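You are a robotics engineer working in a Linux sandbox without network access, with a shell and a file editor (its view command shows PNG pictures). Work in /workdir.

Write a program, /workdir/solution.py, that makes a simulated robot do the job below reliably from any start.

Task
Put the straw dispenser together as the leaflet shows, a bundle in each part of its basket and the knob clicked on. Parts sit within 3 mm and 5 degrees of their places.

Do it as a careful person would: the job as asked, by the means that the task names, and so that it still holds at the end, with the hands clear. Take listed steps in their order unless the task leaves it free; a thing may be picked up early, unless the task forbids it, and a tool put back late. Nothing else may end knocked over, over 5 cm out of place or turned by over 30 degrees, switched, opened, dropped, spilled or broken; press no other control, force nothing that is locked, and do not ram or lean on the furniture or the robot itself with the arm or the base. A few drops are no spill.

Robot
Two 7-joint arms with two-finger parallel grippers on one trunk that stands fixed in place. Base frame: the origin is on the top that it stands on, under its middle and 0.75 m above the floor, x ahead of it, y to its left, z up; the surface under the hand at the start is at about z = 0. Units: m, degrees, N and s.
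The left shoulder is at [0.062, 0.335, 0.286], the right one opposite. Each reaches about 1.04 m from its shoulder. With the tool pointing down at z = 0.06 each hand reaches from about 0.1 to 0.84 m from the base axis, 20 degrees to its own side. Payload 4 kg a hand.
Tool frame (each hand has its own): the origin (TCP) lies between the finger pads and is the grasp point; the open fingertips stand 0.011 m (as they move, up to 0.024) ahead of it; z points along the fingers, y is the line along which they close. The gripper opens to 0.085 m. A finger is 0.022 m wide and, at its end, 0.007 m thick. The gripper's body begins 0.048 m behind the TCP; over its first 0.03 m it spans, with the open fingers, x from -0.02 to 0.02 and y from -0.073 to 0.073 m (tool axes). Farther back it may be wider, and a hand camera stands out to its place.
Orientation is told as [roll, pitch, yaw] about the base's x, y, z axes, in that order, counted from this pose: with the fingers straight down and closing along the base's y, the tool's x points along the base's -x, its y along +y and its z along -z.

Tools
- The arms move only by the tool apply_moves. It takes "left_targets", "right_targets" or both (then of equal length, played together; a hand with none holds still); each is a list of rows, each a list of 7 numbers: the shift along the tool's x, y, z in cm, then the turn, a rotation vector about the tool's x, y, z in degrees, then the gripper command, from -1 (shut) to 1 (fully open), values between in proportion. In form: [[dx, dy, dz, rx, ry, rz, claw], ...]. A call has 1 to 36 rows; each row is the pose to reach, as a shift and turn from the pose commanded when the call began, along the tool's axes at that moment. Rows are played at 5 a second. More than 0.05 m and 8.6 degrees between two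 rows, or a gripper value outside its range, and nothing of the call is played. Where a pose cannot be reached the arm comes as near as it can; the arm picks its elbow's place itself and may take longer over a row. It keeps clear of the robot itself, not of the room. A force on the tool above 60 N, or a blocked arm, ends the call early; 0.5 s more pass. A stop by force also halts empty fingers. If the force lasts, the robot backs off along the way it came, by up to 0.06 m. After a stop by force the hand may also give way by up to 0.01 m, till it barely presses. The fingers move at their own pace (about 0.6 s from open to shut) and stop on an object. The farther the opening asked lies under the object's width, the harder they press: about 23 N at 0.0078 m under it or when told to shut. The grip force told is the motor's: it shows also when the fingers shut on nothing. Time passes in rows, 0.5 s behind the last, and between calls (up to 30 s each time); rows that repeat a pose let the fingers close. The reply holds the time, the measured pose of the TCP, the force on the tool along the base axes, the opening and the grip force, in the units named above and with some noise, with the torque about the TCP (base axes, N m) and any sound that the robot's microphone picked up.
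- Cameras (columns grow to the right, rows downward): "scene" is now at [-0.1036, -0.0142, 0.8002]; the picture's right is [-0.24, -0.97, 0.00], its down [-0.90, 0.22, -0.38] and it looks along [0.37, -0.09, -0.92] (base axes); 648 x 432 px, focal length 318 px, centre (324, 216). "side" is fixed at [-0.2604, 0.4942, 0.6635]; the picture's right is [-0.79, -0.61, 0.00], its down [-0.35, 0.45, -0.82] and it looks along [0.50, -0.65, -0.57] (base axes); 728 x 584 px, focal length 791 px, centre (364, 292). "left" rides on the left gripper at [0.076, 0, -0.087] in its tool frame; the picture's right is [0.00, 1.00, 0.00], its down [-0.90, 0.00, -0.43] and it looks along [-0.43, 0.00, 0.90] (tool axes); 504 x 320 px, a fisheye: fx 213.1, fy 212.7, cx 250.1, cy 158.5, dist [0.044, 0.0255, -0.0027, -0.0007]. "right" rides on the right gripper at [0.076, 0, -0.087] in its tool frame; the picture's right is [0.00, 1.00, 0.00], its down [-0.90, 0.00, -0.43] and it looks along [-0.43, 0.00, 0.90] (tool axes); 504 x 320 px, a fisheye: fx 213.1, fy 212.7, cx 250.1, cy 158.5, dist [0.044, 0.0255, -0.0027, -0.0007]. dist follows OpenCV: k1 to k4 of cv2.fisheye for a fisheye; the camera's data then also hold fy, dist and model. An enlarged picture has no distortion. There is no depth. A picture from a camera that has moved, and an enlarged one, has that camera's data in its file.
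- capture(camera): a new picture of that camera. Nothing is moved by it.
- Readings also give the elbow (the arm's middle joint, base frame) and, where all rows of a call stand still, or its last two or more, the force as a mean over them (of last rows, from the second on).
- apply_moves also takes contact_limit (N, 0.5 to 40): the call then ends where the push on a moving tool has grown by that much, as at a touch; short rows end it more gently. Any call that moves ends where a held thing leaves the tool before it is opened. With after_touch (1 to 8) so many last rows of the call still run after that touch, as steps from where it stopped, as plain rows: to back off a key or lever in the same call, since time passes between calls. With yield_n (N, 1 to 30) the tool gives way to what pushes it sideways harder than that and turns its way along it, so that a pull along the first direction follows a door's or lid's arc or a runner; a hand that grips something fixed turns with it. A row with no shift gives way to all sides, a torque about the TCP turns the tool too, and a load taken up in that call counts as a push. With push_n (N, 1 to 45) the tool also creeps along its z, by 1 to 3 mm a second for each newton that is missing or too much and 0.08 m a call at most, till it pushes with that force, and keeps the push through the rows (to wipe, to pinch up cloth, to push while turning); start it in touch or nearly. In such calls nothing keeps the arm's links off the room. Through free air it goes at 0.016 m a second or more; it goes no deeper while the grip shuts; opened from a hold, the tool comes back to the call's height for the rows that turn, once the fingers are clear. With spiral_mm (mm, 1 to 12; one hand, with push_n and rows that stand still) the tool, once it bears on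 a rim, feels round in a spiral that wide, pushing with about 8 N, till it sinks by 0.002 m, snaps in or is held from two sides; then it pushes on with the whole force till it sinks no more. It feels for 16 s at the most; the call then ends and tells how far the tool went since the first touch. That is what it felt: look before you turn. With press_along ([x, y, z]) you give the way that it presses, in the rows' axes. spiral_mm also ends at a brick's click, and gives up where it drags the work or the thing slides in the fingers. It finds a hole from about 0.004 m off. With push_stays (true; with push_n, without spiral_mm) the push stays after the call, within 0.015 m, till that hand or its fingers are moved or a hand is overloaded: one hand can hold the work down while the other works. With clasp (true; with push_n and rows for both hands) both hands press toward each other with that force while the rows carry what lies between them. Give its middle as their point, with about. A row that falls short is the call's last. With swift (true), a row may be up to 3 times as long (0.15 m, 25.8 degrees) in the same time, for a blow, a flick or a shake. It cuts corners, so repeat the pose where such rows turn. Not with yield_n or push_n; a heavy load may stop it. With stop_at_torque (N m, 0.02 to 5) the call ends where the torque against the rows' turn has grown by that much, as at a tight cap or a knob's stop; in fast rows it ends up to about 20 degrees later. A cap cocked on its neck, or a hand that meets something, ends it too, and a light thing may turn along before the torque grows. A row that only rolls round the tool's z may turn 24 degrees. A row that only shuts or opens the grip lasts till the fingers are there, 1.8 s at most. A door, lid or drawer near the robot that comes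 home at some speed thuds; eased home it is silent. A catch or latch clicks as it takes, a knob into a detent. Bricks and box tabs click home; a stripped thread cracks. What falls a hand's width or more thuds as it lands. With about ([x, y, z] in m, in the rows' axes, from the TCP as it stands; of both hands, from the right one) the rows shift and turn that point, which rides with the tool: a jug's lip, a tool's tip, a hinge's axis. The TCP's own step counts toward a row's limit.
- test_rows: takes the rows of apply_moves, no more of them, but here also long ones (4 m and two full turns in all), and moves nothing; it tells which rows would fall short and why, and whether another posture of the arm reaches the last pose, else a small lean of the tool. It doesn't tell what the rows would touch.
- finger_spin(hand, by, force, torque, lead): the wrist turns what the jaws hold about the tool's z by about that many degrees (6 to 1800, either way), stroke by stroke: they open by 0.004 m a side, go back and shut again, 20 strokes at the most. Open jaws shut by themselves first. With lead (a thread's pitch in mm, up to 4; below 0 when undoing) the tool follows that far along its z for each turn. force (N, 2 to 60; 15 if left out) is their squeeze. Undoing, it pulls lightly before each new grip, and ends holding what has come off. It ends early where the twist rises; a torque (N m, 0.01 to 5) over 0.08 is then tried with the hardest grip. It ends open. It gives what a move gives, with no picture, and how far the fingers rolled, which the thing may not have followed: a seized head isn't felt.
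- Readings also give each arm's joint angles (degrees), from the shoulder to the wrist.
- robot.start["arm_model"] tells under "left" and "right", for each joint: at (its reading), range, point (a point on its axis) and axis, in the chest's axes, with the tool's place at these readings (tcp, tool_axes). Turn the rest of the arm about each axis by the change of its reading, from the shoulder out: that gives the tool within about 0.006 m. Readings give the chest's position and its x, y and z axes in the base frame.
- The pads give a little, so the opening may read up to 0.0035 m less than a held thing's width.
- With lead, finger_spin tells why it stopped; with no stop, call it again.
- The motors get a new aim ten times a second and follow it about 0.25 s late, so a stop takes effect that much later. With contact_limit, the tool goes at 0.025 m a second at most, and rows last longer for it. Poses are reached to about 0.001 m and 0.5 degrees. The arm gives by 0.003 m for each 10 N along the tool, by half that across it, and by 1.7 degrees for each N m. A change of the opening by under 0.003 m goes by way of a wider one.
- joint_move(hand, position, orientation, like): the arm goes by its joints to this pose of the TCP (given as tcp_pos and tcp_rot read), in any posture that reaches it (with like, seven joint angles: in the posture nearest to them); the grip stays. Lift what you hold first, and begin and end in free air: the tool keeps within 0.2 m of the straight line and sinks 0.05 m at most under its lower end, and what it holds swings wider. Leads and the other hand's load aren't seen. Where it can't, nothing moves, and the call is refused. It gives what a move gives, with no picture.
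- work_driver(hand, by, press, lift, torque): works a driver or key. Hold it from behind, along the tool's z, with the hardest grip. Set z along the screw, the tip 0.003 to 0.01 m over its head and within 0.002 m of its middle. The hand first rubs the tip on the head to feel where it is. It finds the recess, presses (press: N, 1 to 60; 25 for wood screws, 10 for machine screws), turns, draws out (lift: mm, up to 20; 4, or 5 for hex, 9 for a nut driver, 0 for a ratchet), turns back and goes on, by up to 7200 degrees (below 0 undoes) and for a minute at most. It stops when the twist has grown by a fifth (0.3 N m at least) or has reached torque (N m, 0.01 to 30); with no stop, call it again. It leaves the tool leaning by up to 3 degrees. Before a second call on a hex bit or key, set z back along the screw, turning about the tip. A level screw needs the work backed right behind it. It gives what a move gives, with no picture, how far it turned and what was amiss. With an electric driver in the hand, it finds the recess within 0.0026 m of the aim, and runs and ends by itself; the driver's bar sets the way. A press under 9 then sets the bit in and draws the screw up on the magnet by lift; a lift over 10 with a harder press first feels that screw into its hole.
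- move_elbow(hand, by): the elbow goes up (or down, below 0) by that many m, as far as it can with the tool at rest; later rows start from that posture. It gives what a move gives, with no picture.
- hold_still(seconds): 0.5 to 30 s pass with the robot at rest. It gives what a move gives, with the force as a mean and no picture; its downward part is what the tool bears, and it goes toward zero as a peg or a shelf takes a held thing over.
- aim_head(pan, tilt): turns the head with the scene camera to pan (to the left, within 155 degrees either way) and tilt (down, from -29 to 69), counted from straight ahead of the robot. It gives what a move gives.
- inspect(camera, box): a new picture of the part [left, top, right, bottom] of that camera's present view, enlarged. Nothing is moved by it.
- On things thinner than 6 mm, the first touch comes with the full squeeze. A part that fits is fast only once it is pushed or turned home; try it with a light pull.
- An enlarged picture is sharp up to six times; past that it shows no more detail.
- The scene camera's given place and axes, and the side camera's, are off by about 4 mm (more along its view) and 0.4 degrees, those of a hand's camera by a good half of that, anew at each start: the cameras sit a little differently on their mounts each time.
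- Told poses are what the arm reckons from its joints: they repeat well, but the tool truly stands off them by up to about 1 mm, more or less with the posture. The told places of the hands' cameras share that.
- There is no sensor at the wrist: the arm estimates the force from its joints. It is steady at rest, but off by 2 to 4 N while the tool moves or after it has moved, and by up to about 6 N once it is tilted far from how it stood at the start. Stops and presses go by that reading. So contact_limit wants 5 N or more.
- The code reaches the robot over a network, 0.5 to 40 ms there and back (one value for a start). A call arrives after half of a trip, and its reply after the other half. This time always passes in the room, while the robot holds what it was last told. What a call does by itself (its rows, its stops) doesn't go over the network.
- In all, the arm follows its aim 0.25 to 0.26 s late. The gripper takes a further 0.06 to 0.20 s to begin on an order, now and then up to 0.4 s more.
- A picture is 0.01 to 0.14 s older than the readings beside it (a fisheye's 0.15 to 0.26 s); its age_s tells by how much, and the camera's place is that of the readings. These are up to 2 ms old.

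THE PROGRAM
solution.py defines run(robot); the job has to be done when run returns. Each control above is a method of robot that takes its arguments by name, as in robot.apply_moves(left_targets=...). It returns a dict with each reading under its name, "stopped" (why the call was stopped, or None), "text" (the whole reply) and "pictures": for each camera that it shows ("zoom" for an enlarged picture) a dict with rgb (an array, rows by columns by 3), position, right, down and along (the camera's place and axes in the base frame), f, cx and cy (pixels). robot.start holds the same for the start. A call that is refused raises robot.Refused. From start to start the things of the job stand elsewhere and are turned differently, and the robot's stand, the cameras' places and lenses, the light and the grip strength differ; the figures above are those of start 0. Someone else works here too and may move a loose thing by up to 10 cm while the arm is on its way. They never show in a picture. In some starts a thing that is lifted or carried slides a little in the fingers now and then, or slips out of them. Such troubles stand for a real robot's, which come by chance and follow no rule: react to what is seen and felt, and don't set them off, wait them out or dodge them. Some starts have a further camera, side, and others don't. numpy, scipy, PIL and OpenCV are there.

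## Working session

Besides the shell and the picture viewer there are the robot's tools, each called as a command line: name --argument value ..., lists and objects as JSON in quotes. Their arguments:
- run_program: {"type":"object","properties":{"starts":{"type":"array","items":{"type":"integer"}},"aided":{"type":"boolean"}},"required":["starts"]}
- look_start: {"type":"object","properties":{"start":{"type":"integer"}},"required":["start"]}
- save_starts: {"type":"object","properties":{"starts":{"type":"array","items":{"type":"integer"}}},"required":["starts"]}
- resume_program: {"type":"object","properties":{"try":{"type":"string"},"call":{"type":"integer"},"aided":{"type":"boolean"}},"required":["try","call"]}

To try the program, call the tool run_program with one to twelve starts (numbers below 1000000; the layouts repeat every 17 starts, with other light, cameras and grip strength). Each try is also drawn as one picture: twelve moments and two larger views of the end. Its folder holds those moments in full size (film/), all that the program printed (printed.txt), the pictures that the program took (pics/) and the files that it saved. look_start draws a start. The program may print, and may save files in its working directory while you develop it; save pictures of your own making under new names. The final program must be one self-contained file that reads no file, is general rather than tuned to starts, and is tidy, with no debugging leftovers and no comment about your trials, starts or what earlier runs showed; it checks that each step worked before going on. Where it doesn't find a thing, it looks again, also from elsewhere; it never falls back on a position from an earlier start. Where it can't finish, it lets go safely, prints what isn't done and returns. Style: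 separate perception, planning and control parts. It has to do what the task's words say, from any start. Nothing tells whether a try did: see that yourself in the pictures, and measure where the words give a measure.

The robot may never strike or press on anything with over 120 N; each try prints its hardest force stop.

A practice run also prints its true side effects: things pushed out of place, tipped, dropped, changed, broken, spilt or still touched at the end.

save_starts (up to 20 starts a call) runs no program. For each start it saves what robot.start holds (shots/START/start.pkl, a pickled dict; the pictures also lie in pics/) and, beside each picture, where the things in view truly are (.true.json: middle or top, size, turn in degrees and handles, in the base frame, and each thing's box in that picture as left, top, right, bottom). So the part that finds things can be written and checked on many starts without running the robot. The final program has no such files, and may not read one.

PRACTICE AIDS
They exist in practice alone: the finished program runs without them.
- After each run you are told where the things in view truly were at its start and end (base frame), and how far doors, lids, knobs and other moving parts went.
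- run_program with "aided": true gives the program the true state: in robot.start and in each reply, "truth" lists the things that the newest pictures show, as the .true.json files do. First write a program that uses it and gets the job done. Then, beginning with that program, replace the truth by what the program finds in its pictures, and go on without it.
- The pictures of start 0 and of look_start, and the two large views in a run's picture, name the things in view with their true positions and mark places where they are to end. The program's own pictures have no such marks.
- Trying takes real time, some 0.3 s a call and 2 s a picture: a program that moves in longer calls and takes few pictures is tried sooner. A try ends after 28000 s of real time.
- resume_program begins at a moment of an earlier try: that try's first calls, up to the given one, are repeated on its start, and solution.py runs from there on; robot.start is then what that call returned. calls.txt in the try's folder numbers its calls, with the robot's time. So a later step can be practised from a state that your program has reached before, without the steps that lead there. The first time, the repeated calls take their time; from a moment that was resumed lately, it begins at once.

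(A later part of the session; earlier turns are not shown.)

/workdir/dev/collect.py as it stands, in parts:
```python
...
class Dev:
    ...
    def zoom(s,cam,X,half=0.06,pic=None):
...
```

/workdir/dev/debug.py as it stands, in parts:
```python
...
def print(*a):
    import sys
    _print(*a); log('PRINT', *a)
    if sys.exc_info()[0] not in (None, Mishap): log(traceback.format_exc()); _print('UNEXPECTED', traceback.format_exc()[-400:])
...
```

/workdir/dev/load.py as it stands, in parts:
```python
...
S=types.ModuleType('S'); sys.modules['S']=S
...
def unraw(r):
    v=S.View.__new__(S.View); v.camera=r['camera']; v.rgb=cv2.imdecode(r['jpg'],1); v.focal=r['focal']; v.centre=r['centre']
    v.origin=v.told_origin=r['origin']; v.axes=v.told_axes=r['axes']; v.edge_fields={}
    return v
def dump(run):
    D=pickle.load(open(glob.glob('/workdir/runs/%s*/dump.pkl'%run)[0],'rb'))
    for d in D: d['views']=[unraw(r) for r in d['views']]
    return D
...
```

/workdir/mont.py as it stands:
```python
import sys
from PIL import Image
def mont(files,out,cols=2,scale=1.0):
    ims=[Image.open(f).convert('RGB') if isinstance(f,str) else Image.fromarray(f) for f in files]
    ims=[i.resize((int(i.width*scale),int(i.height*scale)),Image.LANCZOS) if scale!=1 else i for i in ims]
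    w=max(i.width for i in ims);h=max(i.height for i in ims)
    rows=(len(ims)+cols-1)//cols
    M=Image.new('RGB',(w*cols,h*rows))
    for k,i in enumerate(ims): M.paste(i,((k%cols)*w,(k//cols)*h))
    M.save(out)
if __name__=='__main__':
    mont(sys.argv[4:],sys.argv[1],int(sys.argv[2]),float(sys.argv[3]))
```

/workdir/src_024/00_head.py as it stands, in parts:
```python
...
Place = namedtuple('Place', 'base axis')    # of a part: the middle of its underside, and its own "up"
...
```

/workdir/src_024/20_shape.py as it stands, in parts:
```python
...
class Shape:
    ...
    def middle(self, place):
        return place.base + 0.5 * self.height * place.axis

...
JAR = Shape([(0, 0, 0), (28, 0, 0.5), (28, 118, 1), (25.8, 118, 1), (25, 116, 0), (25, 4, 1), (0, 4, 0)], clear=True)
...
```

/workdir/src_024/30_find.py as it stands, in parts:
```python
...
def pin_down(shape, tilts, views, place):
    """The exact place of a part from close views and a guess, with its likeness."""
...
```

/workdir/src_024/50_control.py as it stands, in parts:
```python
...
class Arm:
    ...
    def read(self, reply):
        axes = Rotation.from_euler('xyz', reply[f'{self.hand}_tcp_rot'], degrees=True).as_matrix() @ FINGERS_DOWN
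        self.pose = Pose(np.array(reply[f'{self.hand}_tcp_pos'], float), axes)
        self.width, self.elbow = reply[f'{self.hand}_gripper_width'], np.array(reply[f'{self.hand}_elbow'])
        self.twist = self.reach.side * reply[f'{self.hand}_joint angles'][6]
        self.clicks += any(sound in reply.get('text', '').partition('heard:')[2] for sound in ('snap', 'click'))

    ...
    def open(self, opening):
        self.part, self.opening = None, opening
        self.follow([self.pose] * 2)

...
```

run_program --starts '[1700,1706,1708,1713,1716,1707,1714,1715,1703,1712,1711,1702]'

```text
start 1700: the program ran to its end; ended at 834 s after 411 calls; force stops 0; side effects: none; picture: runs/024_start1700/film.png
truly, at the start (base frame, m): dispenser foot middle [0.325, -0.219, 0.011], turned -103.0 degrees; clear straw jar middle [0.389, -0.147, 0.028], turned -176.0 degrees; lift basket middle [0.149, 0.186, 0.076], turned 108.0 degrees; straw bundle middle [0.358, 0.165, 0.059], turned -90.0 degrees; straw bundle middle [0.358, 0.113, 0.059], turned -90.0 degrees; straw bundle middle [0.358, 0.061, 0.059], turned -90.0 degrees; domed lid middle [0.121, -0.032, 0.011], turned 64.0 degrees; lift knob middle [0.252, 0.029, 0.02], turned -2.0 degrees; straw dispenser leaflet middle [0.52, -0.108, 0.133], turned -87.0 degrees; standing paper napkin middle [0.349, -0.44, 0.09], its own corners [[0.348, -0.408, 0.04], [0.353, -0.472, 0.04], [0.355, -0.482, 0.138], [0.342, -0.398, 0.138]], 8% lying open; salt shaker middle [0.57, -0.4, 0.044], turned -90.0 degrees; straw board middle [0.31, 0.065, 0.02], turned -90.0 degrees; napkin box base middle [0.492, 0.262, 0.007], turned -90.0 degrees; full napkin box middle [0.35, -0.44, 0.035], turned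 -82.0 degrees; pepper shaker middle [0.58, -0.47, 0.044], turned -90.0 degrees; boxed napkin stack middle [0.35, -0.44, 0.022]
truly, at the end (base frame, m): dispenser foot middle [0.325, -0.219, 0.011], turned -103.0 degrees; clear straw jar middle [0.324, -0.219, 0.067], turned 80.0 degrees; lift basket middle [0.325, -0.219, 0.088], turned 48.0 degrees; straw bundle middle [0.314, -0.222, 0.066], turned -120.0 degrees; straw bundle middle [0.334, -0.227, 0.066], turned -105.0 degrees; straw bundle middle [0.327, -0.207, 0.066], turned -89.0 degrees; domed lid middle [0.325, -0.219, 0.131], turned 79.0 degrees; lift knob middle [0.325, -0.219, 0.164], turned -48.0 degrees; standing paper napkin middle [0.349, -0.44, 0.09], its own corners [[0.348, -0.408, 0.04], [0.353, -0.472, 0.04], [0.355, -0.482, 0.138], [0.342, -0.398, 0.138]], 8% lying open; napkin wrapper middle [0.288, 0.538, 0.019]; napkin stack middle [0.285, 0.546, 0.017]; full napkin box middle [0.35, -0.44, 0.035], turned -82.0 degrees; boxed napkin stack middle [0.35, -0.44, 0.022]; open paper napkin middle [0.34, -0.68, 0.001], its own corners [[0.243, -0.568, 0.0], [0.228, -0.777, 0.0], [0.437, -0.792, 0.0], [0.452, -0.583, 0.0]], 100% lying open; full napkin box base middle [0.35, -0.44, 0.007], turned -82.0 degrees; spray bottle trigger middle [0.602, -0.795, 0.225], turned to -0.0 degrees (shut 0.0, open 20.0)
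truly, parts that move: spray bottle trigger turns from 0 (shut) to 20 (open) degrees: -0 at the start, -0 to -0 on the way, -0 at the end
The dispenser is together.

start 1706: the program ran to its end; ended at 836 s after 422 calls; force stops 0; side effects: none; picture: runs/024_start1706/film.png
truly, at the start (base frame, m): dispenser foot middle [0.183, -0.117, 0.011], turned 5.0 degrees; clear straw jar middle [0.195, 0.025, 0.067], turned 178.0 degrees; lift basket middle [-0.001, -0.101, 0.076], turned 90.0 degrees; straw bundle middle [0.222, 0.202, 0.059], turned -90.0 degrees; straw bundle middle [0.222, 0.15, 0.059], turned -90.0 degrees; straw bundle middle [0.222, 0.098, 0.059], turned -90.0 degrees; domed lid middle [0.025, 0.147, 0.011], turned 140.0 degrees; lift knob middle [0.134, 0.235, 0.02], turned -106.0 degrees; napkin box middle [0.476, 0.311, 0.03], turned -108.0 degrees; straw dispenser leaflet middle [0.386, -0.069, 0.133], turned -89.0 degrees; salt shaker middle [0.42, -0.35, 0.044], turned -90.0 degrees; napkin box base middle [0.327, 0.365, 0.007], turned -101.0 degrees; pepper shaker middle [0.43, -0.42, 0.044], turned -90.0 degrees; standing paper napkin middle [0.199, -0.39, 0.09], its own corners [[0.198, -0.358, 0.04], [0.203, -0.422, 0.04], [0.205, -0.432, 0.138], [0.192, -0.348, 0.138]], 8% lying open; straw board middle [0.174, 0.102, 0.02], turned -90.0 degrees; full napkin box middle [0.2, -0.39, 0.035], turned -82.0 degrees
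truly, at the end (base frame, m): dispenser foot middle [0.183, -0.117, 0.011], turned 5.0 degrees; clear straw jar middle [0.183, -0.117, 0.067], turned 169.0 degrees; lift basket middle [0.183, -0.118, 0.088], turned 90.0 degrees; straw bundle middle [0.195, -0.119, 0.066], turned -79.0 degrees; straw bundle middle [0.176, -0.107, 0.066], turned -74.0 degrees; straw bundle middle [0.177, -0.131, 0.066], turned -97.0 degrees; domed lid middle [0.183, -0.117, 0.131], turned 107.0 degrees; lift knob middle [0.183, -0.118, 0.164], turned -136.0 degrees; spray bottle trigger middle [0.452, -0.745, 0.225], turned to -0.0 degrees (shut 0.0, open 20.0); standing paper napkin middle [0.199, -0.39, 0.09], its own corners [[0.198, -0.358, 0.04], [0.203, -0.422, 0.04], [0.205, -0.432, 0.138], [0.192, -0.348, 0.138]], 8% lying open; spray bottle middle [0.44, -0.71, 0.135], turned 110.0 degrees; full napkin box middle [0.2, -0.39, 0.035], turned -82.0 degrees; open paper napkin middle [0.19, -0.63, 0.001], its own corners [[0.093, -0.518, 0.0], [0.078, -0.727, 0.0], [0.287, -0.742, 0.0], [0.302, -0.533, 0.0]], 100% lying open; napkin wrapper middle [0.138, 0.588, 0.019]; sponge middle [0.41, -0.56, 0.016]; napkin stack middle [0.135, 0.596, 0.017]
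truly, parts that move: spray bottle trigger turns from 0 (shut) to 20 (open) degrees: -0 at the start, -0 to -0 on the way, -0 at the end
jar: the jar slipped out of the fingers.
The dispenser is together.

start 1708: the program did not end by itself; ended at 67 s after 41 calls; force stops 0; side effects: none; picture: runs/024_start1708/film.png
truly, at the start (base frame, m): dispenser foot middle [0.268, -0.188, 0.011], turned -93.0 degrees; clear straw jar middle [0.267, -0.07, 0.059], turned -155.0 degrees; lift basket middle [0.134, 0.1, 0.076], turned 56.0 degrees; straw bundle middle [0.358, 0.265, 0.059], turned -90.0 degrees; straw bundle middle [0.358, 0.213, 0.059], turned -90.0 degrees; straw bundle middle [0.358, 0.161, 0.059], turned -90.0 degrees; domed lid middle [0.237, 0.266, 0.019], turned 155.0 degrees; lift knob middle [0.185, -0.096, 0.012], turned -133.0 degrees; straw dispenser leaflet middle [0.534, -0.005, 0.133], turned -86.0 degrees; napkin box base middle [0.465, 0.384, 0.007], turned -83.0 degrees; napkin box middle [0.624, 0.378, 0.03], turned -90.0 degrees; straw board middle [0.31, 0.165, 0.02], turned -90.0 degrees; standing paper napkin middle [0.349, -0.34, 0.09], its own corners [[0.348, -0.308, 0.04], [0.353, -0.372, 0.04], [0.355, -0.382, 0.138], [0.342, -0.298, 0.138]], 8% lying open; salt shaker middle [0.57, -0.3, 0.044], turned -90.0 degrees; full napkin box middle [0.35, -0.34, 0.035], turned -82.0 degrees; boxed napkin stack middle [0.35, -0.34, 0.022]
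truly, at the end (base frame, m): dispenser foot middle [0.268, -0.188, 0.011], turned -93.0 degrees; clear straw jar middle [0.267, -0.07, 0.059], turned -155.0 degrees; lift basket middle [0.134, 0.1, 0.076], turned 56.0 degrees; straw bundle middle [0.358, 0.265, 0.059], turned -90.0 degrees; straw bundle middle [0.358, 0.213, 0.059], turned -90.0 degrees; straw bundle middle [0.358, 0.161, 0.059], turned -90.0 degrees; domed lid middle [0.237, 0.266, 0.019], turned 155.0 degrees; lift knob middle [0.185, -0.096, 0.012], turned -133.0 degrees; straw dispenser leaflet middle [0.534, -0.005, 0.133], turned -86.0 degrees; standing paper napkin middle [0.349, -0.34, 0.09], its own corners [[0.348, -0.308, 0.04], [0.353, -0.372, 0.04], [0.355, -0.382, 0.138], [0.342, -0.298, 0.138]], 8% lying open; full napkin box middle [0.35, -0.34, 0.035], turned -82.0 degrees; boxed napkin stack middle [0.35, -0.34, 0.022]; straw board middle [0.31, 0.165, 0.02], turned -90.0 degrees; full napkin box base middle [0.35, -0.34, 0.007], turned -82.0 degrees; napkin wrapper middle [0.288, 0.638, 0.019]; salt shaker middle [0.57, -0.3, 0.044], turned -90.0 degrees
truly, parts that move: spray bottle trigger turns from 0 (shut) to 20 (open) degrees: -0 at the start, -0 to -0 on the way, -0 at the end

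start 1713: the program ran to its end; ended at 674 s after 341 calls; force stops 0; side effects: none; picture: runs/024_start1713/film.png
truly, at the start (base frame, m): dispenser foot middle [0.376, -0.207, 0.011], turned 179.0 degrees; clear straw jar middle [0.199, -0.111, 0.059], turned 101.0 degrees; lift basket middle [0.171, 0.084, 0.076], turned -165.0 degrees; straw bundle middle [0.358, 0.265, 0.059], turned -90.0 degrees; straw bundle middle [0.358, 0.213, 0.059], turned -90.0 degrees; straw bundle middle [0.358, 0.161, 0.059], turned -90.0 degrees; domed lid middle [0.242, 0.197, 0.019], turned -130.0 degrees; lift knob middle [0.231, 0.293, 0.02], turned 125.0 degrees; straw dispenser leaflet middle [0.572, 0.028, 0.133], turned -95.0 degrees; standing paper napkin middle [0.349, -0.34, 0.09], its own corners [[0.348, -0.308, 0.04], [0.353, -0.372, 0.04], [0.355, -0.382, 0.138], [0.342, -0.298, 0.138]], 8% lying open; salt shaker middle [0.57, -0.3, 0.044], turned -90.0 degrees; full napkin box middle [0.35, -0.34, 0.035], turned -82.0 degrees; straw board middle [0.31, 0.165, 0.02], turned -90.0 degrees; boxed napkin stack middle [0.35, -0.34, 0.022]; full napkin box base middle [0.35, -0.34, 0.007], turned -82.0 degrees; pepper shaker middle [0.58, -0.37, 0.044], turned -90.0 degrees
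truly, at the end (base frame, m): dispenser foot middle [0.376, -0.207, 0.011], turned 179.0 degrees; clear straw jar middle [0.377, -0.207, 0.067], turned 117.0 degrees; lift basket middle [0.377, -0.207, 0.088], turned 134.0 degrees; straw bundle middle [0.367, -0.204, 0.066], turned -18.0 degrees; straw bundle middle [0.381, -0.218, 0.066], turned -148.0 degrees; straw bundle middle [0.387, -0.198, 0.066], turned -121.0 degrees; domed lid middle [0.377, -0.207, 0.131], turned -175.0 degrees; lift knob middle [0.377, -0.207, 0.164], turned 68.0 degrees; standing paper napkin middle [0.349, -0.34, 0.09], its own corners [[0.348, -0.308, 0.04], [0.353, -0.372, 0.04], [0.355, -0.382, 0.138], [0.342, -0.298, 0.138]], 8% lying open; napkin wrapper middle [0.288, 0.638, 0.019]; open paper napkin middle [0.34, -0.58, 0.001], its own corners [[0.243, -0.468, 0.0], [0.228, -0.677, 0.0], [0.437, -0.692, 0.0], [0.452, -0.483, 0.0]], 100% lying open; napkin stack middle [0.285, 0.646, 0.017]; spray bottle trigger middle [0.602, -0.695, 0.225], turned to -0.0 degrees (shut 0.0, open 20.0); full napkin box middle [0.35, -0.34, 0.035], turned -82.0 degrees; napkin box base middle [0.459, 0.397, 0.007], turned -96.0 degrees
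truly, parts that move: spray bottle trigger turns from 0 (shut) to 20 (open) degrees: -0 at the start, -0 to -0 on the way, -0 at the end
The dispenser is together.

start 1716: the program ran to its end; ended at 701 s after 346 calls; force stops 0; side effects: none; picture: runs/024_start1716/film.png
truly, at the start (base frame, m): dispenser foot middle [0.235, -0.086, 0.011], turned 36.0 degrees; clear straw jar middle [0.111, 0.036, 0.059], turned 8.0 degrees; lift basket middle [0.128, 0.219, 0.076], turned -63.0 degrees; straw bundle middle [0.358, 0.265, 0.059], turned -90.0 degrees; straw bundle middle [0.358, 0.213, 0.059], turned -90.0 degrees; straw bundle middle [0.358, 0.161, 0.059], turned -90.0 degrees; domed lid middle [0.389, -0.075, 0.011], turned -34.0 degrees; lift knob middle [0.193, 0.293, 0.012], turned 134.0 degrees; straw dispenser leaflet middle [0.551, -0.01, 0.133], turned -89.0 degrees; standing paper napkin middle [0.349, -0.34, 0.09], its own corners [[0.348, -0.308, 0.04], [0.353, -0.372, 0.04], [0.355, -0.382, 0.138], [0.342, -0.298, 0.138]], 8% lying open; napkin box base middle [0.437, 0.385, 0.007], turned -97.0 degrees; napkin box middle [0.59, 0.343, 0.03], turned -103.0 degrees; full napkin box middle [0.35, -0.34, 0.035], turned -82.0 degrees; salt shaker middle [0.57, -0.3, 0.044], turned -90.0 degrees; straw board middle [0.31, 0.165, 0.02], turned -90.0 degrees; boxed napkin stack middle [0.35, -0.34, 0.022]
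truly, at the end (base frame, m): dispenser foot middle [0.235, -0.086, 0.011], turned 36.0 degrees; clear straw jar middle [0.235, -0.086, 0.067], turned -22.0 degrees; lift basket middle [0.235, -0.087, 0.088], turned -77.0 degrees; straw bundle middle [0.221, -0.089, 0.066], turned -166.0 degrees; straw bundle middle [0.243, -0.095, 0.066], turned -120.0 degrees; straw bundle middle [0.238, -0.075, 0.066], turned -90.0 degrees; domed lid middle [0.235, -0.087, 0.131], turned -48.0 degrees; lift knob middle [0.235, -0.087, 0.164], turned 105.0 degrees; standing paper napkin middle [0.349, -0.34, 0.09], its own corners [[0.348, -0.308, 0.04], [0.353, -0.372, 0.04], [0.355, -0.382, 0.138], [0.342, -0.298, 0.138]], 8% lying open; napkin wrapper middle [0.288, 0.638, 0.019]; open paper napkin middle [0.34, -0.58, 0.001], its own corners [[0.243, -0.468, 0.0], [0.228, -0.677, 0.0], [0.437, -0.692, 0.0], [0.452, -0.483, 0.0]], 100% lying open; spray bottle trigger middle [0.603, -0.694, 0.225], turned to -0.0 degrees (shut 0.0, open 20.0); napkin stack middle [0.285, 0.646, 0.017]; napkin box base middle [0.437, 0.385, 0.007], turned -97.0 degrees; full napkin box middle [0.35, -0.34, 0.035], turned -82.0 degrees
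truly, parts that move: spray bottle trigger turns from 0 (shut) to 20 (open) degrees: -0 at the start, -0 to -0 on the way, -0 at the end
The dispenser is together.

start 1707: the simulator could not run this start; take another

start 1714: the program ran to its end; ended at 722 s after 360 calls; force stops 0; side effects: none; picture: runs/024_start1714/film.png
truly, at the start (base frame, m): dispenser foot middle [0.318, -0.154, 0.011], turned 131.0 degrees; clear straw jar middle [0.349, 0.004, 0.063], turned 64.0 degrees; lift basket middle [0.174, 0.214, 0.076], turned 70.0 degrees; straw bundle middle [0.358, 0.265, 0.059], turned -90.0 degrees; straw bundle middle [0.358, 0.213, 0.059], turned -90.0 degrees; straw bundle middle [0.358, 0.161, 0.059], turned -90.0 degrees; domed lid middle [0.247, -0.027, 0.011], turned 49.0 degrees; lift knob middle [0.267, 0.047, 0.02], turned -99.0 degrees; napkin box base middle [0.451, 0.409, 0.007], turned -92.0 degrees; napkin box middle [0.606, 0.378, 0.03], turned -99.0 degrees; straw board middle [0.31, 0.165, 0.02], turned -90.0 degrees; straw dispenser leaflet middle [0.569, 0.033, 0.133], turned -96.0 degrees; standing paper napkin middle [0.349, -0.34, 0.09], its own corners [[0.348, -0.308, 0.04], [0.353, -0.372, 0.04], [0.355, -0.382, 0.138], [0.342, -0.298, 0.138]], 8% lying open; salt shaker middle [0.57, -0.3, 0.044], turned -90.0 degrees; full napkin box middle [0.35, -0.34, 0.035], turned -82.0 degrees; boxed napkin stack middle [0.35, -0.34, 0.022]
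truly, at the end (base frame, m): dispenser foot middle [0.318, -0.154, 0.011], turned 131.0 degrees; clear straw jar middle [0.317, -0.155, 0.067], turned 64.0 degrees; lift basket middle [0.316, -0.155, 0.088], turned 20.0 degrees; straw bundle middle [0.325, -0.146, 0.066], turned -135.0 degrees; straw bundle middle [0.321, -0.168, 0.066], turned -136.0 degrees; straw bundle middle [0.303, -0.153, 0.066], turned -150.0 degrees; domed lid middle [0.316, -0.155, 0.131], turned 48.0 degrees; lift knob middle [0.316, -0.155, 0.164], turned -129.0 degrees; standing paper napkin middle [0.349, -0.34, 0.09], its own corners [[0.348, -0.308, 0.04], [0.353, -0.372, 0.04], [0.355, -0.382, 0.138], [0.342, -0.298, 0.138]], 8% lying open; napkin wrapper middle [0.288, 0.638, 0.019]; spray bottle trigger middle [0.602, -0.695, 0.225], turned to -0.0 degrees (shut 0.0, open 20.0); open paper napkin middle [0.34, -0.58, 0.001], its own corners [[0.243, -0.468, 0.0], [0.228, -0.677, 0.0], [0.437, -0.692, 0.0], [0.452, -0.483, 0.0]], 100% lying open; napkin stack middle [0.285, 0.646, 0.017]; napkin box base middle [0.451, 0.409, 0.007], turned -92.0 degrees; full napkin box middle [0.35, -0.34, 0.035], turned -82.0 degrees
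truly, parts that move: spray bottle trigger turns from 0 (shut) to 20 (open) degrees: -0 at the start, -0 to -0 on the way, -0 at the end
The dispenser is together.

start 1715: the program ran to its end; ended at 955 s after 522 calls; force stops 0; side effects: none; picture: runs/024_start1715/film.png
truly, at the start (base frame, m): dispenser foot middle [0.241, -0.272, 0.011], turned 142.0 degrees; clear straw jar middle [0.159, -0.119, 0.059], turned -3.0 degrees; lift basket middle [0.306, 0.228, 0.079], turned -91.0 degrees; straw bundle middle [0.3, 0.163, 0.059], turned -95.0 degrees; straw bundle middle [0.295, 0.111, 0.059], turned -95.0 degrees; straw bundle middle [0.29, 0.06, 0.059], turned -95.0 degrees; domed lid middle [0.19, -0.029, 0.019], turned 119.0 degrees; lift knob middle [0.335, -0.138, 0.012], turned 145.0 degrees; salt shaker middle [0.52, -0.4, 0.044], turned -90.0 degrees; pepper shaker middle [0.53, -0.47, 0.044], turned -90.0 degrees; straw dispenser leaflet middle [0.513, -0.101, 0.133], turned -93.0 degrees; standing paper napkin middle [0.299, -0.44, 0.09], its own corners [[0.298, -0.408, 0.04], [0.303, -0.472, 0.04], [0.305, -0.482, 0.138], [0.292, -0.398, 0.138]], 8% lying open; napkin box middle [0.557, 0.29, 0.03], turned -104.0 degrees; full napkin box middle [0.3, -0.44, 0.035], turned -82.0 degrees; boxed napkin stack middle [0.3, -0.44, 0.022]; sponge middle [0.51, -0.61, 0.016]
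truly, at the end (base frame, m): dispenser foot middle [0.241, -0.272, 0.011], turned 142.0 degrees; clear straw jar middle [0.241, -0.272, 0.067], turned -171.0 degrees; lift basket middle [0.242, -0.272, 0.088], turned -180.0 degrees; straw bundle middle [0.254, -0.279, 0.066], turned -100.0 degrees; straw bundle middle [0.231, -0.279, 0.066], turned -143.0 degrees; straw bundle middle [0.242, -0.26, 0.066], turned -45.0 degrees; domed lid middle [0.242, -0.272, 0.131], turned 119.0 degrees; lift knob middle [0.242, -0.272, 0.164], turned 143.0 degrees; standing paper napkin middle [0.299, -0.44, 0.09], its own corners [[0.298, -0.408, 0.04], [0.303, -0.472, 0.04], [0.305, -0.482, 0.138], [0.292, -0.398, 0.138]], 8% lying open; full napkin box middle [0.3, -0.44, 0.035], turned -82.0 degrees; napkin wrapper middle [0.238, 0.538, 0.019]; napkin stack middle [0.235, 0.546, 0.017]; boxed napkin stack middle [0.3, -0.44, 0.022]; spray bottle trigger middle [0.552, -0.795, 0.225], turned to -0.0 degrees (shut 0.0, open 20.0); open paper napkin middle [0.29, -0.68, 0.001], its own corners [[0.193, -0.568, 0.0], [0.178, -0.777, 0.0], [0.387, -0.792, 0.0], [0.402, -0.583, 0.0]], 100% lying open; full napkin box base middle [0.3, -0.44, 0.007], turned -82.0 degrees
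truly, parts that move: spray bottle trigger turns from 0 (shut) to 20 (open) degrees: -0 at the start, -0 to -0 on the way, -0 at the end
jar: the jar slipped out of the fingers.
basket: the basket slipped out of the fingers.
The dispenser is together.

start 1703: the simulator could not run this start; take another

start 1712: the program ran to its end; ended at 726 s after 351 calls; force stops 0; side effects: none; picture: runs/024_start1712/film.png
truly, at the start (base frame, m): dispenser foot middle [0.207, -0.071, 0.011], turned 176.0 degrees; clear straw jar middle [0.334, -0.091, 0.059], turned -25.0 degrees; lift basket middle [0.071, 0.086, 0.076], turned -128.0 degrees; straw bundle middle [0.376, 0.262, 0.059], turned -93.0 degrees; straw bundle middle [0.374, 0.21, 0.059], turned -93.0 degrees; straw bundle middle [0.371, 0.158, 0.059], turned -93.0 degrees; domed lid middle [0.373, 0.043, 0.019], turned 6.0 degrees; lift knob middle [0.205, 0.058, 0.013], turned 26.0 degrees; straw dispenser leaflet middle [0.541, 0.033, 0.133], turned -88.0 degrees; standing paper napkin middle [0.349, -0.34, 0.09], its own corners [[0.348, -0.308, 0.04], [0.353, -0.372, 0.04], [0.355, -0.382, 0.138], [0.342, -0.298, 0.138]], 8% lying open; napkin box base middle [0.489, 0.404, 0.007], turned -98.0 degrees; salt shaker middle [0.57, -0.3, 0.044], turned -90.0 degrees; full napkin box middle [0.35, -0.34, 0.035], turned -82.0 degrees; napkin box middle [0.641, 0.358, 0.03], turned -105.0 degrees; boxed napkin stack middle [0.35, -0.34, 0.022]; full napkin box base middle [0.35, -0.34, 0.007], turned -82.0 degrees
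truly, at the end (base frame, m): dispenser foot middle [0.207, -0.071, 0.011], turned 176.0 degrees; clear straw jar middle [0.206, -0.071, 0.067], turned -41.0 degrees; lift basket middle [0.206, -0.071, 0.088], turned -160.0 degrees; straw bundle middle [0.196, -0.081, 0.066], turned -140.0 degrees; straw bundle middle [0.218, -0.074, 0.066], turned -90.0 degrees; straw bundle middle [0.2, -0.059, 0.066], turned -17.0 degrees; domed lid middle [0.207, -0.071, 0.131], turned 21.0 degrees; lift knob middle [0.206, -0.071, 0.164], turned 136.0 degrees; standing paper napkin middle [0.349, -0.34, 0.09], its own corners [[0.348, -0.308, 0.04], [0.353, -0.372, 0.04], [0.355, -0.382, 0.138], [0.342, -0.298, 0.138]], 8% lying open; napkin wrapper middle [0.288, 0.638, 0.019]; open paper napkin middle [0.34, -0.58, 0.001], its own corners [[0.243, -0.468, 0.0], [0.228, -0.677, 0.0], [0.437, -0.692, 0.0], [0.452, -0.483, 0.0]], 100% lying open; spray bottle trigger middle [0.603, -0.694, 0.225], turned to -0.0 degrees (shut 0.0, open 20.0); napkin stack middle [0.285, 0.646, 0.017]; full napkin box middle [0.35, -0.34, 0.035], turned -82.0 degrees
truly, parts that move: spray bottle trigger turns from 0 (shut) to 20 (open) degrees: -0 at the start, -0 to -0 on the way, -0 at the end
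The dispenser is together.

start 1711: the program ran to its end; ended at 1006 s after 413 calls; force stops 0; side effects: none; picture: runs/024_start1711/film.png
truly, at the start (base frame, m): dispenser foot middle [0.207, -0.29, 0.011], turned -174.0 degrees; clear straw jar middle [0.075, 0.108, 0.059], turned 114.0 degrees; lift basket middle [0.099, -0.157, 0.076], turned 83.0 degrees; straw bundle middle [0.308, 0.165, 0.059], turned -90.0 degrees; straw bundle middle [0.308, 0.113, 0.059], turned -90.0 degrees; straw bundle middle [0.308, 0.061, 0.059], turned -90.0 degrees; domed lid middle [0.328, -0.129, 0.011], turned -57.0 degrees; lift knob middle [0.246, 0.057, 0.02], turned -23.0 degrees; spray bottle middle [0.54, -0.76, 0.135], turned 110.0 degrees; straw dispenser leaflet middle [0.5, -0.1, 0.133], turned -90.0 degrees; sponge middle [0.51, -0.61, 0.016]; standing paper napkin middle [0.299, -0.44, 0.09], its own corners [[0.298, -0.408, 0.04], [0.303, -0.472, 0.04], [0.305, -0.482, 0.138], [0.292, -0.398, 0.138]], 8% lying open; pepper shaker middle [0.53, -0.47, 0.044], turned -90.0 degrees; open paper napkin middle [0.29, -0.68, 0.001], its own corners [[0.193, -0.568, 0.0], [0.178, -0.777, 0.0], [0.387, -0.792, 0.0], [0.402, -0.583, 0.0]], 100% lying open; full napkin box middle [0.3, -0.44, 0.035], turned -82.0 degrees; boxed napkin stack middle [0.3, -0.44, 0.022]
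truly, at the end (base frame, m): dispenser foot middle [0.207, -0.29, 0.011], turned -174.0 degrees; clear straw jar middle [0.066, 0.21, 0.028], turned -175.0 degrees; lift basket middle [0.099, -0.157, 0.076], turned 83.0 degrees; straw bundle middle [0.308, 0.165, 0.059], turned -90.0 degrees; straw bundle middle [0.308, 0.113, 0.059], turned -90.0 degrees; straw bundle middle [0.308, 0.061, 0.059], turned -90.0 degrees; domed lid middle [0.328, -0.129, 0.011], turned -57.0 degrees; lift knob middle [0.246, 0.057, 0.02], turned -23.0 degrees; standing paper napkin middle [0.299, -0.44, 0.09], its own corners [[0.298, -0.408, 0.04], [0.303, -0.472, 0.04], [0.305, -0.482, 0.138], [0.292, -0.398, 0.138]], 8% lying open; full napkin box middle [0.3, -0.44, 0.035], turned -82.0 degrees; napkin wrapper middle [0.238, 0.538, 0.019]; napkin stack middle [0.235, 0.546, 0.017]; boxed napkin stack middle [0.3, -0.44, 0.022]; spray bottle trigger middle [0.553, -0.794, 0.225], turned to -0.0 degrees (shut 0.0, open 20.0); open paper napkin middle [0.29, -0.68, 0.001], its own corners [[0.193, -0.568, 0.0], [0.178, -0.777, 0.0], [0.387, -0.792, 0.0], [0.402, -0.583, 0.0]], 100% lying open; full napkin box base middle [0.3, -0.44, 0.007], turned -82.0 degrees
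truly, parts that move: spray bottle trigger turns from 0 (shut) to 20 (open) degrees: -0 at the start, -0 to -0 on the way, -0 at the end
jar: the jar slipped out of the fingers.
jar: the right hand finds no way to look at it.
jar: the right hand finds no way to look at it.
jar: the right hand finds no way to look at it.
jar: it is not where it was seen.
jar: it is not where it was seen.
jar: it is not where it was seen.
jar: it is not where it was seen.
jar: it is not where it was seen.
jar: the right hand finds no way to look at it.
Not done: jar, basket, bundle 1, bundle 2, bundle 3, lid, knob.

start 1702: the program ran to its end; ended at 704 s after 347 calls; force stops 0; side effects: none; picture: runs/024_start1702/film.png
truly, at the start (base frame, m): dispenser foot middle [0.192, -0.181, 0.011], turned -33.0 degrees; clear straw jar middle [0.359, -0.061, 0.059], turned 48.0 degrees; lift basket middle [0.267, 0.118, 0.084], turned 31.0 degrees; straw bundle middle [0.358, 0.265, 0.059], turned -90.0 degrees; straw bundle middle [0.358, 0.213, 0.059], turned -90.0 degrees; straw bundle middle [0.358, 0.161, 0.059], turned -90.0 degrees; domed lid middle [0.077, 0.21, 0.011], turned 134.0 degrees; lift knob middle [0.327, 0.343, 0.012], turned -144.0 degrees; napkin box base middle [0.487, 0.366, 0.007], turned -96.0 degrees; straw dispenser leaflet middle [0.577, 0.007, 0.133], turned -100.0 degrees; standing paper napkin middle [0.349, -0.34, 0.09], its own corners [[0.348, -0.308, 0.04], [0.353, -0.372, 0.04], [0.355, -0.382, 0.138], [0.342, -0.298, 0.138]], 8% lying open; napkin box middle [0.641, 0.326, 0.03], turned -102.0 degrees; straw board middle [0.31, 0.165, 0.02], turned -90.0 degrees; salt shaker middle [0.57, -0.3, 0.044], turned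 -90.0 degrees; full napkin box middle [0.35, -0.34, 0.035], turned -82.0 degrees; boxed napkin stack middle [0.35, -0.34, 0.022]
truly, at the end (base frame, m): dispenser foot middle [0.192, -0.181, 0.011], turned -33.0 degrees; clear straw jar middle [0.193, -0.181, 0.067], turned 32.0 degrees; lift basket middle [0.194, -0.181, 0.088], turned 2.0 degrees; straw bundle middle [0.183, -0.176, 0.066], turned 164.0 degrees; straw bundle middle [0.194, -0.195, 0.066], turned 150.0 degrees; straw bundle middle [0.203, -0.173, 0.066], turned -126.0 degrees; domed lid middle [0.193, -0.181, 0.131], turned 134.0 degrees; lift knob middle [0.194, -0.181, 0.164], turned -99.0 degrees; standing paper napkin middle [0.349, -0.34, 0.09], its own corners [[0.348, -0.308, 0.04], [0.353, -0.372, 0.04], [0.355, -0.382, 0.138], [0.342, -0.298, 0.138]], 8% lying open; napkin wrapper middle [0.288, 0.638, 0.019]; open paper napkin middle [0.34, -0.58, 0.001], its own corners [[0.243, -0.468, 0.0], [0.228, -0.677, 0.0], [0.437, -0.692, 0.0], [0.452, -0.483, 0.0]], 100% lying open; spray bottle trigger middle [0.602, -0.695, 0.225], turned to -0.0 degrees (shut 0.0, open 20.0); napkin stack middle [0.285, 0.646, 0.017]; full napkin box middle [0.35, -0.34, 0.035], turned -82.0 degrees
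truly, parts that move: spray bottle trigger turns from 0 (shut) to 20 (open) degrees: -0 at the start, -0 to -0 on the way, -0 at the end
The dispenser is together.
```

```bash
cd /workdir; ls -la runs/024_start1708 runs/024_start1708/pics | head -50; cat runs/024_start1708/printed.txt; tail -5 runs/024_start1708/calls.txt; ls runs | grep 024; sed -n 36,48p runs/024_start1713/calls.txt; echo; sed -n 36,48p runs/022_start35/calls.txt; free -m; nproc; df -h /workdir | tail -1; du -sh runs; dmesg 2>/dev/null | tail -5; cat /sys/fs/cgroup/memory.events /sys/fs/cgroup/memory.max /sys/fs/cgroup/memory.peak 2>/dev/null
```

```text
runs/024_start1708:
total 1704
drwxr-xr-x  4 agent agent    4096 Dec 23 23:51 .
drwxr-xr-x 78 agent agent    4096 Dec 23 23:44 ..
-rw-r--r--  1 agent agent     822 Jan  1  1970 calls.txt
drwxr-xr-x  2 agent agent    4096 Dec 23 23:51 film
-rw-r--r--  1 agent agent 1609871 Jan  1  1970 film.png
drwxr-xr-x  2 agent agent    4096 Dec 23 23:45 pics
-rw-r--r--  1 agent agent       0 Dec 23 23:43 printed.txt
-rw-r--r--  1 agent agent  106499 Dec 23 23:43 solution.py

runs/024_start1708/pics:
total 6576
drwxr-xr-x 2 agent agent   4096 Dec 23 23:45 .
drwxr-xr-x 4 agent agent   4096 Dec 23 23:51 ..
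-rw-r--r-- 1 agent agent    270 Jan  1  1970 000_left.json
-rw-r--r-- 1 agent agent 198353 Jan  1  1970 000_left.png
-rw-r--r-- 1 agent agent    272 Jan  1  1970 000_right.json
-rw-r--r-- 1 agent agent 220542 Jan  1  1970 000_right.png
-rw-r--r-- 1 agent agent    200 Jan  1  1970 000_scene.json
-rw-r--r-- 1 agent agent 400294 Jan  1  1970 000_scene.png
-rw-r--r-- 1 agent agent    199 Jan  1  1970 000_side.json
-rw-r--r-- 1 agent agent 629429 Jan  1  1970 000_side.png
-rw-r--r-- 1 agent agent    195 Jan  1  1970 009_scene.json
-rw-r--r-- 1 agent agent 397256 Jan  1  1970 009_scene.png
-rw-r--r-- 1 agent agent    193 Jan  1  1970 010_zoom.json
-rw-r--r-- 1 agent agent 361882 Jan  1  1970 010_zoom.png
-rw-r--r-- 1 agent agent    194 Jan  1  1970 011_zoom.json
-rw-r--r-- 1 agent agent 395196 Jan  1  1970 011_zoom.png
-rw-r--r-- 1 agent agent    194 Jan  1  1970 012_zoom.json
-rw-r--r-- 1 agent agent 364153 Jan  1  1970 012_zoom.png
-rw-r--r-- 1 agent agent    195 Jan  1  1970 013_zoom.json
-rw-r--r-- 1 agent agent 395599 Jan  1  1970 013_zoom.png
-rw-r--r-- 1 agent agent    197 Jan  1  1970 016_zoom.json
-rw-r--r-- 1 agent agent 314343 Jan  1  1970 016_zoom.png
-rw-r--r-- 1 agent agent    202 Jan  1  1970 020_zoom.json
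-rw-r--r-- 1 agent agent 324944 Jan  1  1970 020_zoom.png
-rw-r--r-- 1 agent agent    201 Jan  1  1970 024_zoom.json
-rw-r--r-- 1 agent agent 312930 Jan  1  1970 024_zoom.png
-rw-r--r-- 1 agent agent    202 Jan  1  1970 026_zoom.json
-rw-r--r-- 1 agent agent 301694 Jan  1  1970 026_zoom.png
-rw-r--r-- 1 agent agent    196 Jan  1  1970 030_zoom.json
-rw-r--r-- 1 agent agent 299681 Jan  1  1970 030_zoom.png
-rw-r--r-- 1 agent agent    201 Jan  1  1970 038_zoom.json
-rw-r--r-- 1 agent agent 343675 Jan  1  1970 038_zoom.png
-rw-r--r-- 1 agent agent    202 Jan  1  1970 041_zoom.json
-rw-r--r-- 1 agent agent 350126 Jan  1  1970 041_zoom.png
-rw-r--r-- 1 agent agent    199 Jan  1  1970 045_zoom.json
-rw-r--r-- 1 agent agent 350558 Jan  1  1970 045_zoom.png
-rw-r--r-- 1 agent agent    202 Jan  1  1970 047_zoom.json
37 60.4 s apply_moves
38 60.4 s inspect
39 63.5 s apply_moves
40 67.2 s apply_moves
41 67.2 s inspect
024_start1700
024_start1702
024_start1703
024_start1706
024_start1707
024_start1708
024_start1711
024_start1712
024_start1713
024_start1714
024_start1715
024_start1716
36 58.6 s apply_moves
37 58.6 s inspect
38 61.7 s apply_moves
39 65.2 s apply_moves
40 67.3 s move_elbow
41 67.3 s inspect
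42 90.7 s apply_moves
43 93.9 s joint_move
44 94.0 s test_rows
45 96.8 s apply_moves
46 100.1 s apply_moves
47 100.1 s inspect
48 101.0 s test_rows

36 64.0 s inspect
37 66.2 s apply_moves
38 66.2 s inspect
39 69.4 s apply_moves
40 72.9 s apply_moves
41 73.0 s inspect
42 103.0 s test_rows
43 104.7 s apply_moves
44 104.8 s inspect
45 104.9 s test_rows
46 106.8 s apply_moves
47 108.7 s move_elbow
48 108.8 s inspect
               total        used        free      shared  buff/cache   available
Mem:            3984         349        3623          13         245        3635
Swap:              0           0           0
2
/dev/vda        252G  7.4G   74G  10% /
5.8G	runs
```

View /workdir/runs/024_start1711/film.png

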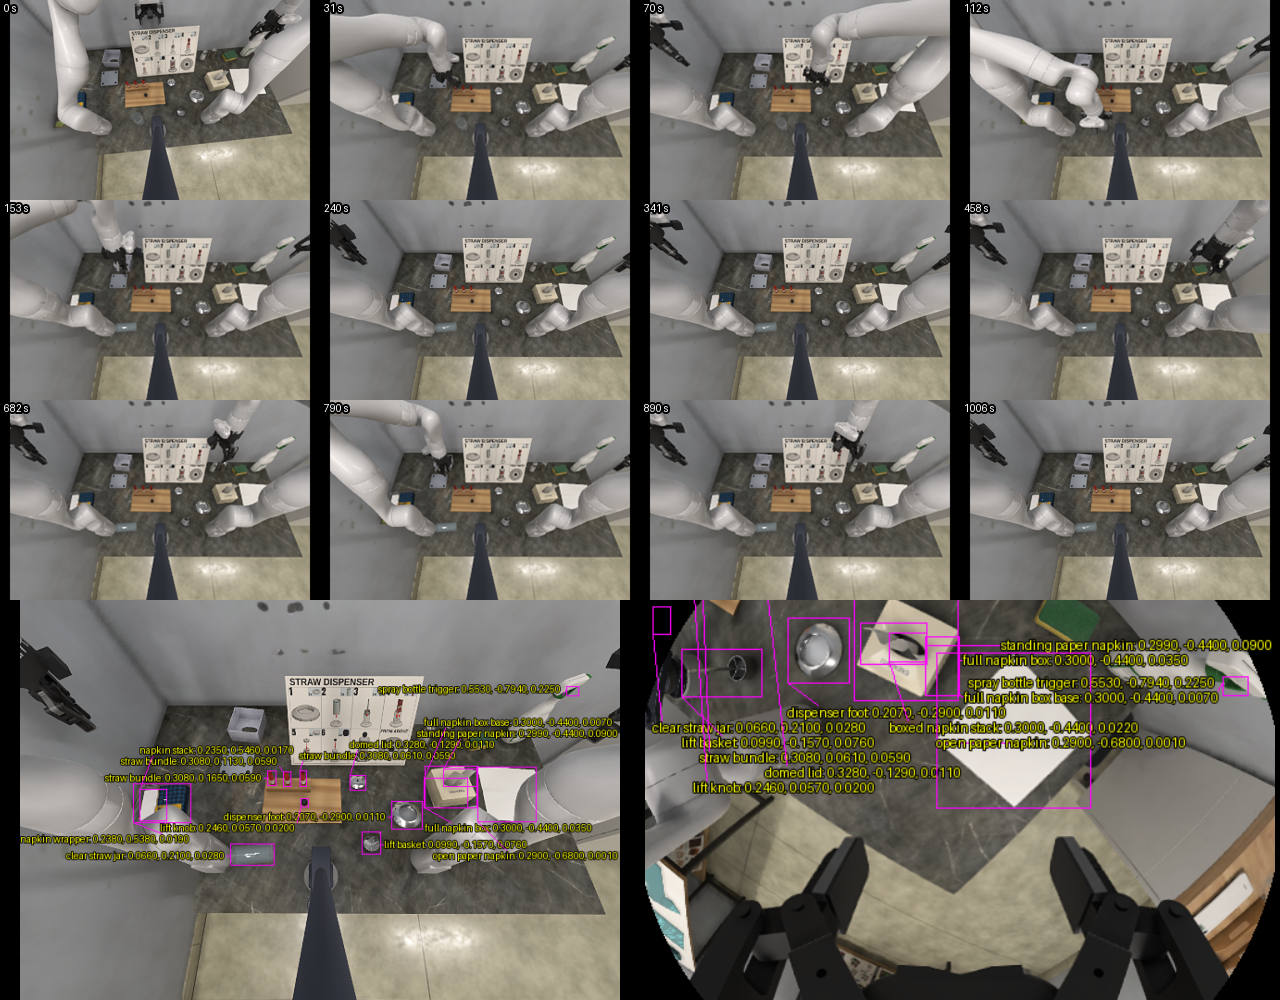

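```bash
cd /workdir && awk '{print $4}' runs/024_start1711/calls.txt | cut -c1-1 | tr -d '\n' | fold -w 150; echo
python3 - <<'E'
import glob,json,numpy as np
for f in sorted(glob.glob('/workdir/runs/024_start1711/pics/*zoom.json'))[14:48]:
    d=json.load(open(f)); print(f[-14:-10],np.round(d['position'],2),round(d['f']),end=' | ')
E
cat > tmp/t34.py <<'E'
exec(open('dev/load.py').read())
for f in sorted(glob.glob('runs/02[0-3]*/dump.pkl')+glob.glob('runs/01[6-9]*/dump.pkl')):
    P=pickle.load(open(f,'rb'))
    for d in P:
        if d['tag']=='pin' and d['shape']=='jar' and len(d['views'])==4:
            t=[t for t in d['truth'] if t['name'].endswith('jar')]; p=S.Place(*d['place'])
            if not t or np.linalg.norm(S.JAR.middle(p)-t[0]['centre'])>0.008: continue
            V=[unraw(v) for v in d['views']]; out=[]
            for sub in ([0,1],[0,1,2],[0,1,3]):
                q,s=S.pin_down(S.JAR,(),[V[i] for i in sub],S.Place(*d['guess'])); out.append('%+d'%round(q.axis@p.axis))
            print(f[5:-9],'%.2f'%d['score'],*out,flush=True)
E
echo; timeout 500 python3 tmp/t34.py
```

```text
ajajahciiiiaaiaaiaaiaiaaiajaaiaaiaaiamiaaitaaitaiajttaaaiaaaaaaiaaaaaaaajhciiiiaaiaaiaaiajaaaiaaiaaitaaitaiajhciiiiaaiamaiaaijaaaiamaiaaitamitaiajhcii
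iiaiaaiaaiajaaiaaiaaitaaamitaiajhciiiiaiaaiaaiajaaiaaiamaitamitaiajhciiiiaaaiaaiaaijaaaiaaiaaitaaitaiajhciiiiaiaaiaaijaiaaiaaiajtaitaitaitaiaaajhciiii
aaiaaiaaiajaaiaaiaaiajtaitaiajhciiiiaaiamaiaamijaaaiaamiaaitaaaaitaiajhciiiiaiaaiaaiajaaiaaiaaitaaamitaitaamittaj
/058 [0.08 0.11 0.28] 824 | /061 [0.08 0.19 0.28] 919 | /073 [ 0.21 -0.29  0.28] 833 | /081 [-0.    0.11  0.26] 835 | /097 [-0.1 -0.   0.8] 958 | /098 [-0.1 -0.   0.8] 958 | /099 [-0.1 -0.   0.8] 958 | /100 [-0.1 -0.   0.8] 958 | /103 [0.21 0.12 0.42] 281 | /107 [0.33 0.12 0.42] 281 | /111 [0.31 0.24 0.42] 281 | /118 [ 0.21 -0.04  0.42] 281 | /122 [ 0.32 -0.02  0.42] 281 | /125 [ 0.32 -0.14  0.42] 281 | /130 [0.07 0.21 0.28] 634 | /133 [0.14 0.14 0.28] 638 | /139 [-0.1 -0.   0.8] 958 | /140 [-0.1 -0.   0.8] 958 | /141 [-0.1 -0.   0.8] 958 | /142 [-0.1 -0.   0.8] 958 | /145 [ 0.27 -0.08  0.42] 281 | /150 [ 0.22 -0.19  0.42] 281 | /153 [ 0.12 -0.13  0.42] 281 | /159 [0.27 0.11 0.42] 281 | /164 [0.22 0.21 0.42] 281 | /167 [0.13 0.15 0.42] 281 | /172 [0.07 0.21 0.28] 619 | /175 [-0.    0.14  0.28] 740 | /181 [-0.1 -0.   0.8] 958 | /182 [-0.1 -0.   0.8] 958 | /183 [-0.1 -0.   0.8] 958 | /184 [-0.1 -0.   0.8] 958 | /186 [0.34 0.23 0.42] 281 | /189 [0.44 0.29 0.42] 281 | 
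016_start34 0.54 +1 +1 +1
019_start2 0.55 +1 +1 +1
019_start5 0.60 +1 +1 +1
021_start1 0.57 +1 +1 +1
021_start1 0.56 -1 +1 +1
021_start10 0.54 +1 +1 +1
021_start10 0.53 +1 +1 +1
021_start10 0.55 +1 +1 +1
021_start13 0.60 +1 +1 +1
021_start13 0.59 +1 +1 +1
021_start9 0.59 +1 +1 +1
021_start9 0.61 +1 +1 +1
023_start52 0.61 +1 +1 +1
023_start55 0.57 +1 +1 +1
023_start56 0.54 +1 +1 +1
023_start61 0.55 +1 +1 +1
023_start64 0.51 +1 +1 +1
023_start67 0.60 +1 +1 +1
```

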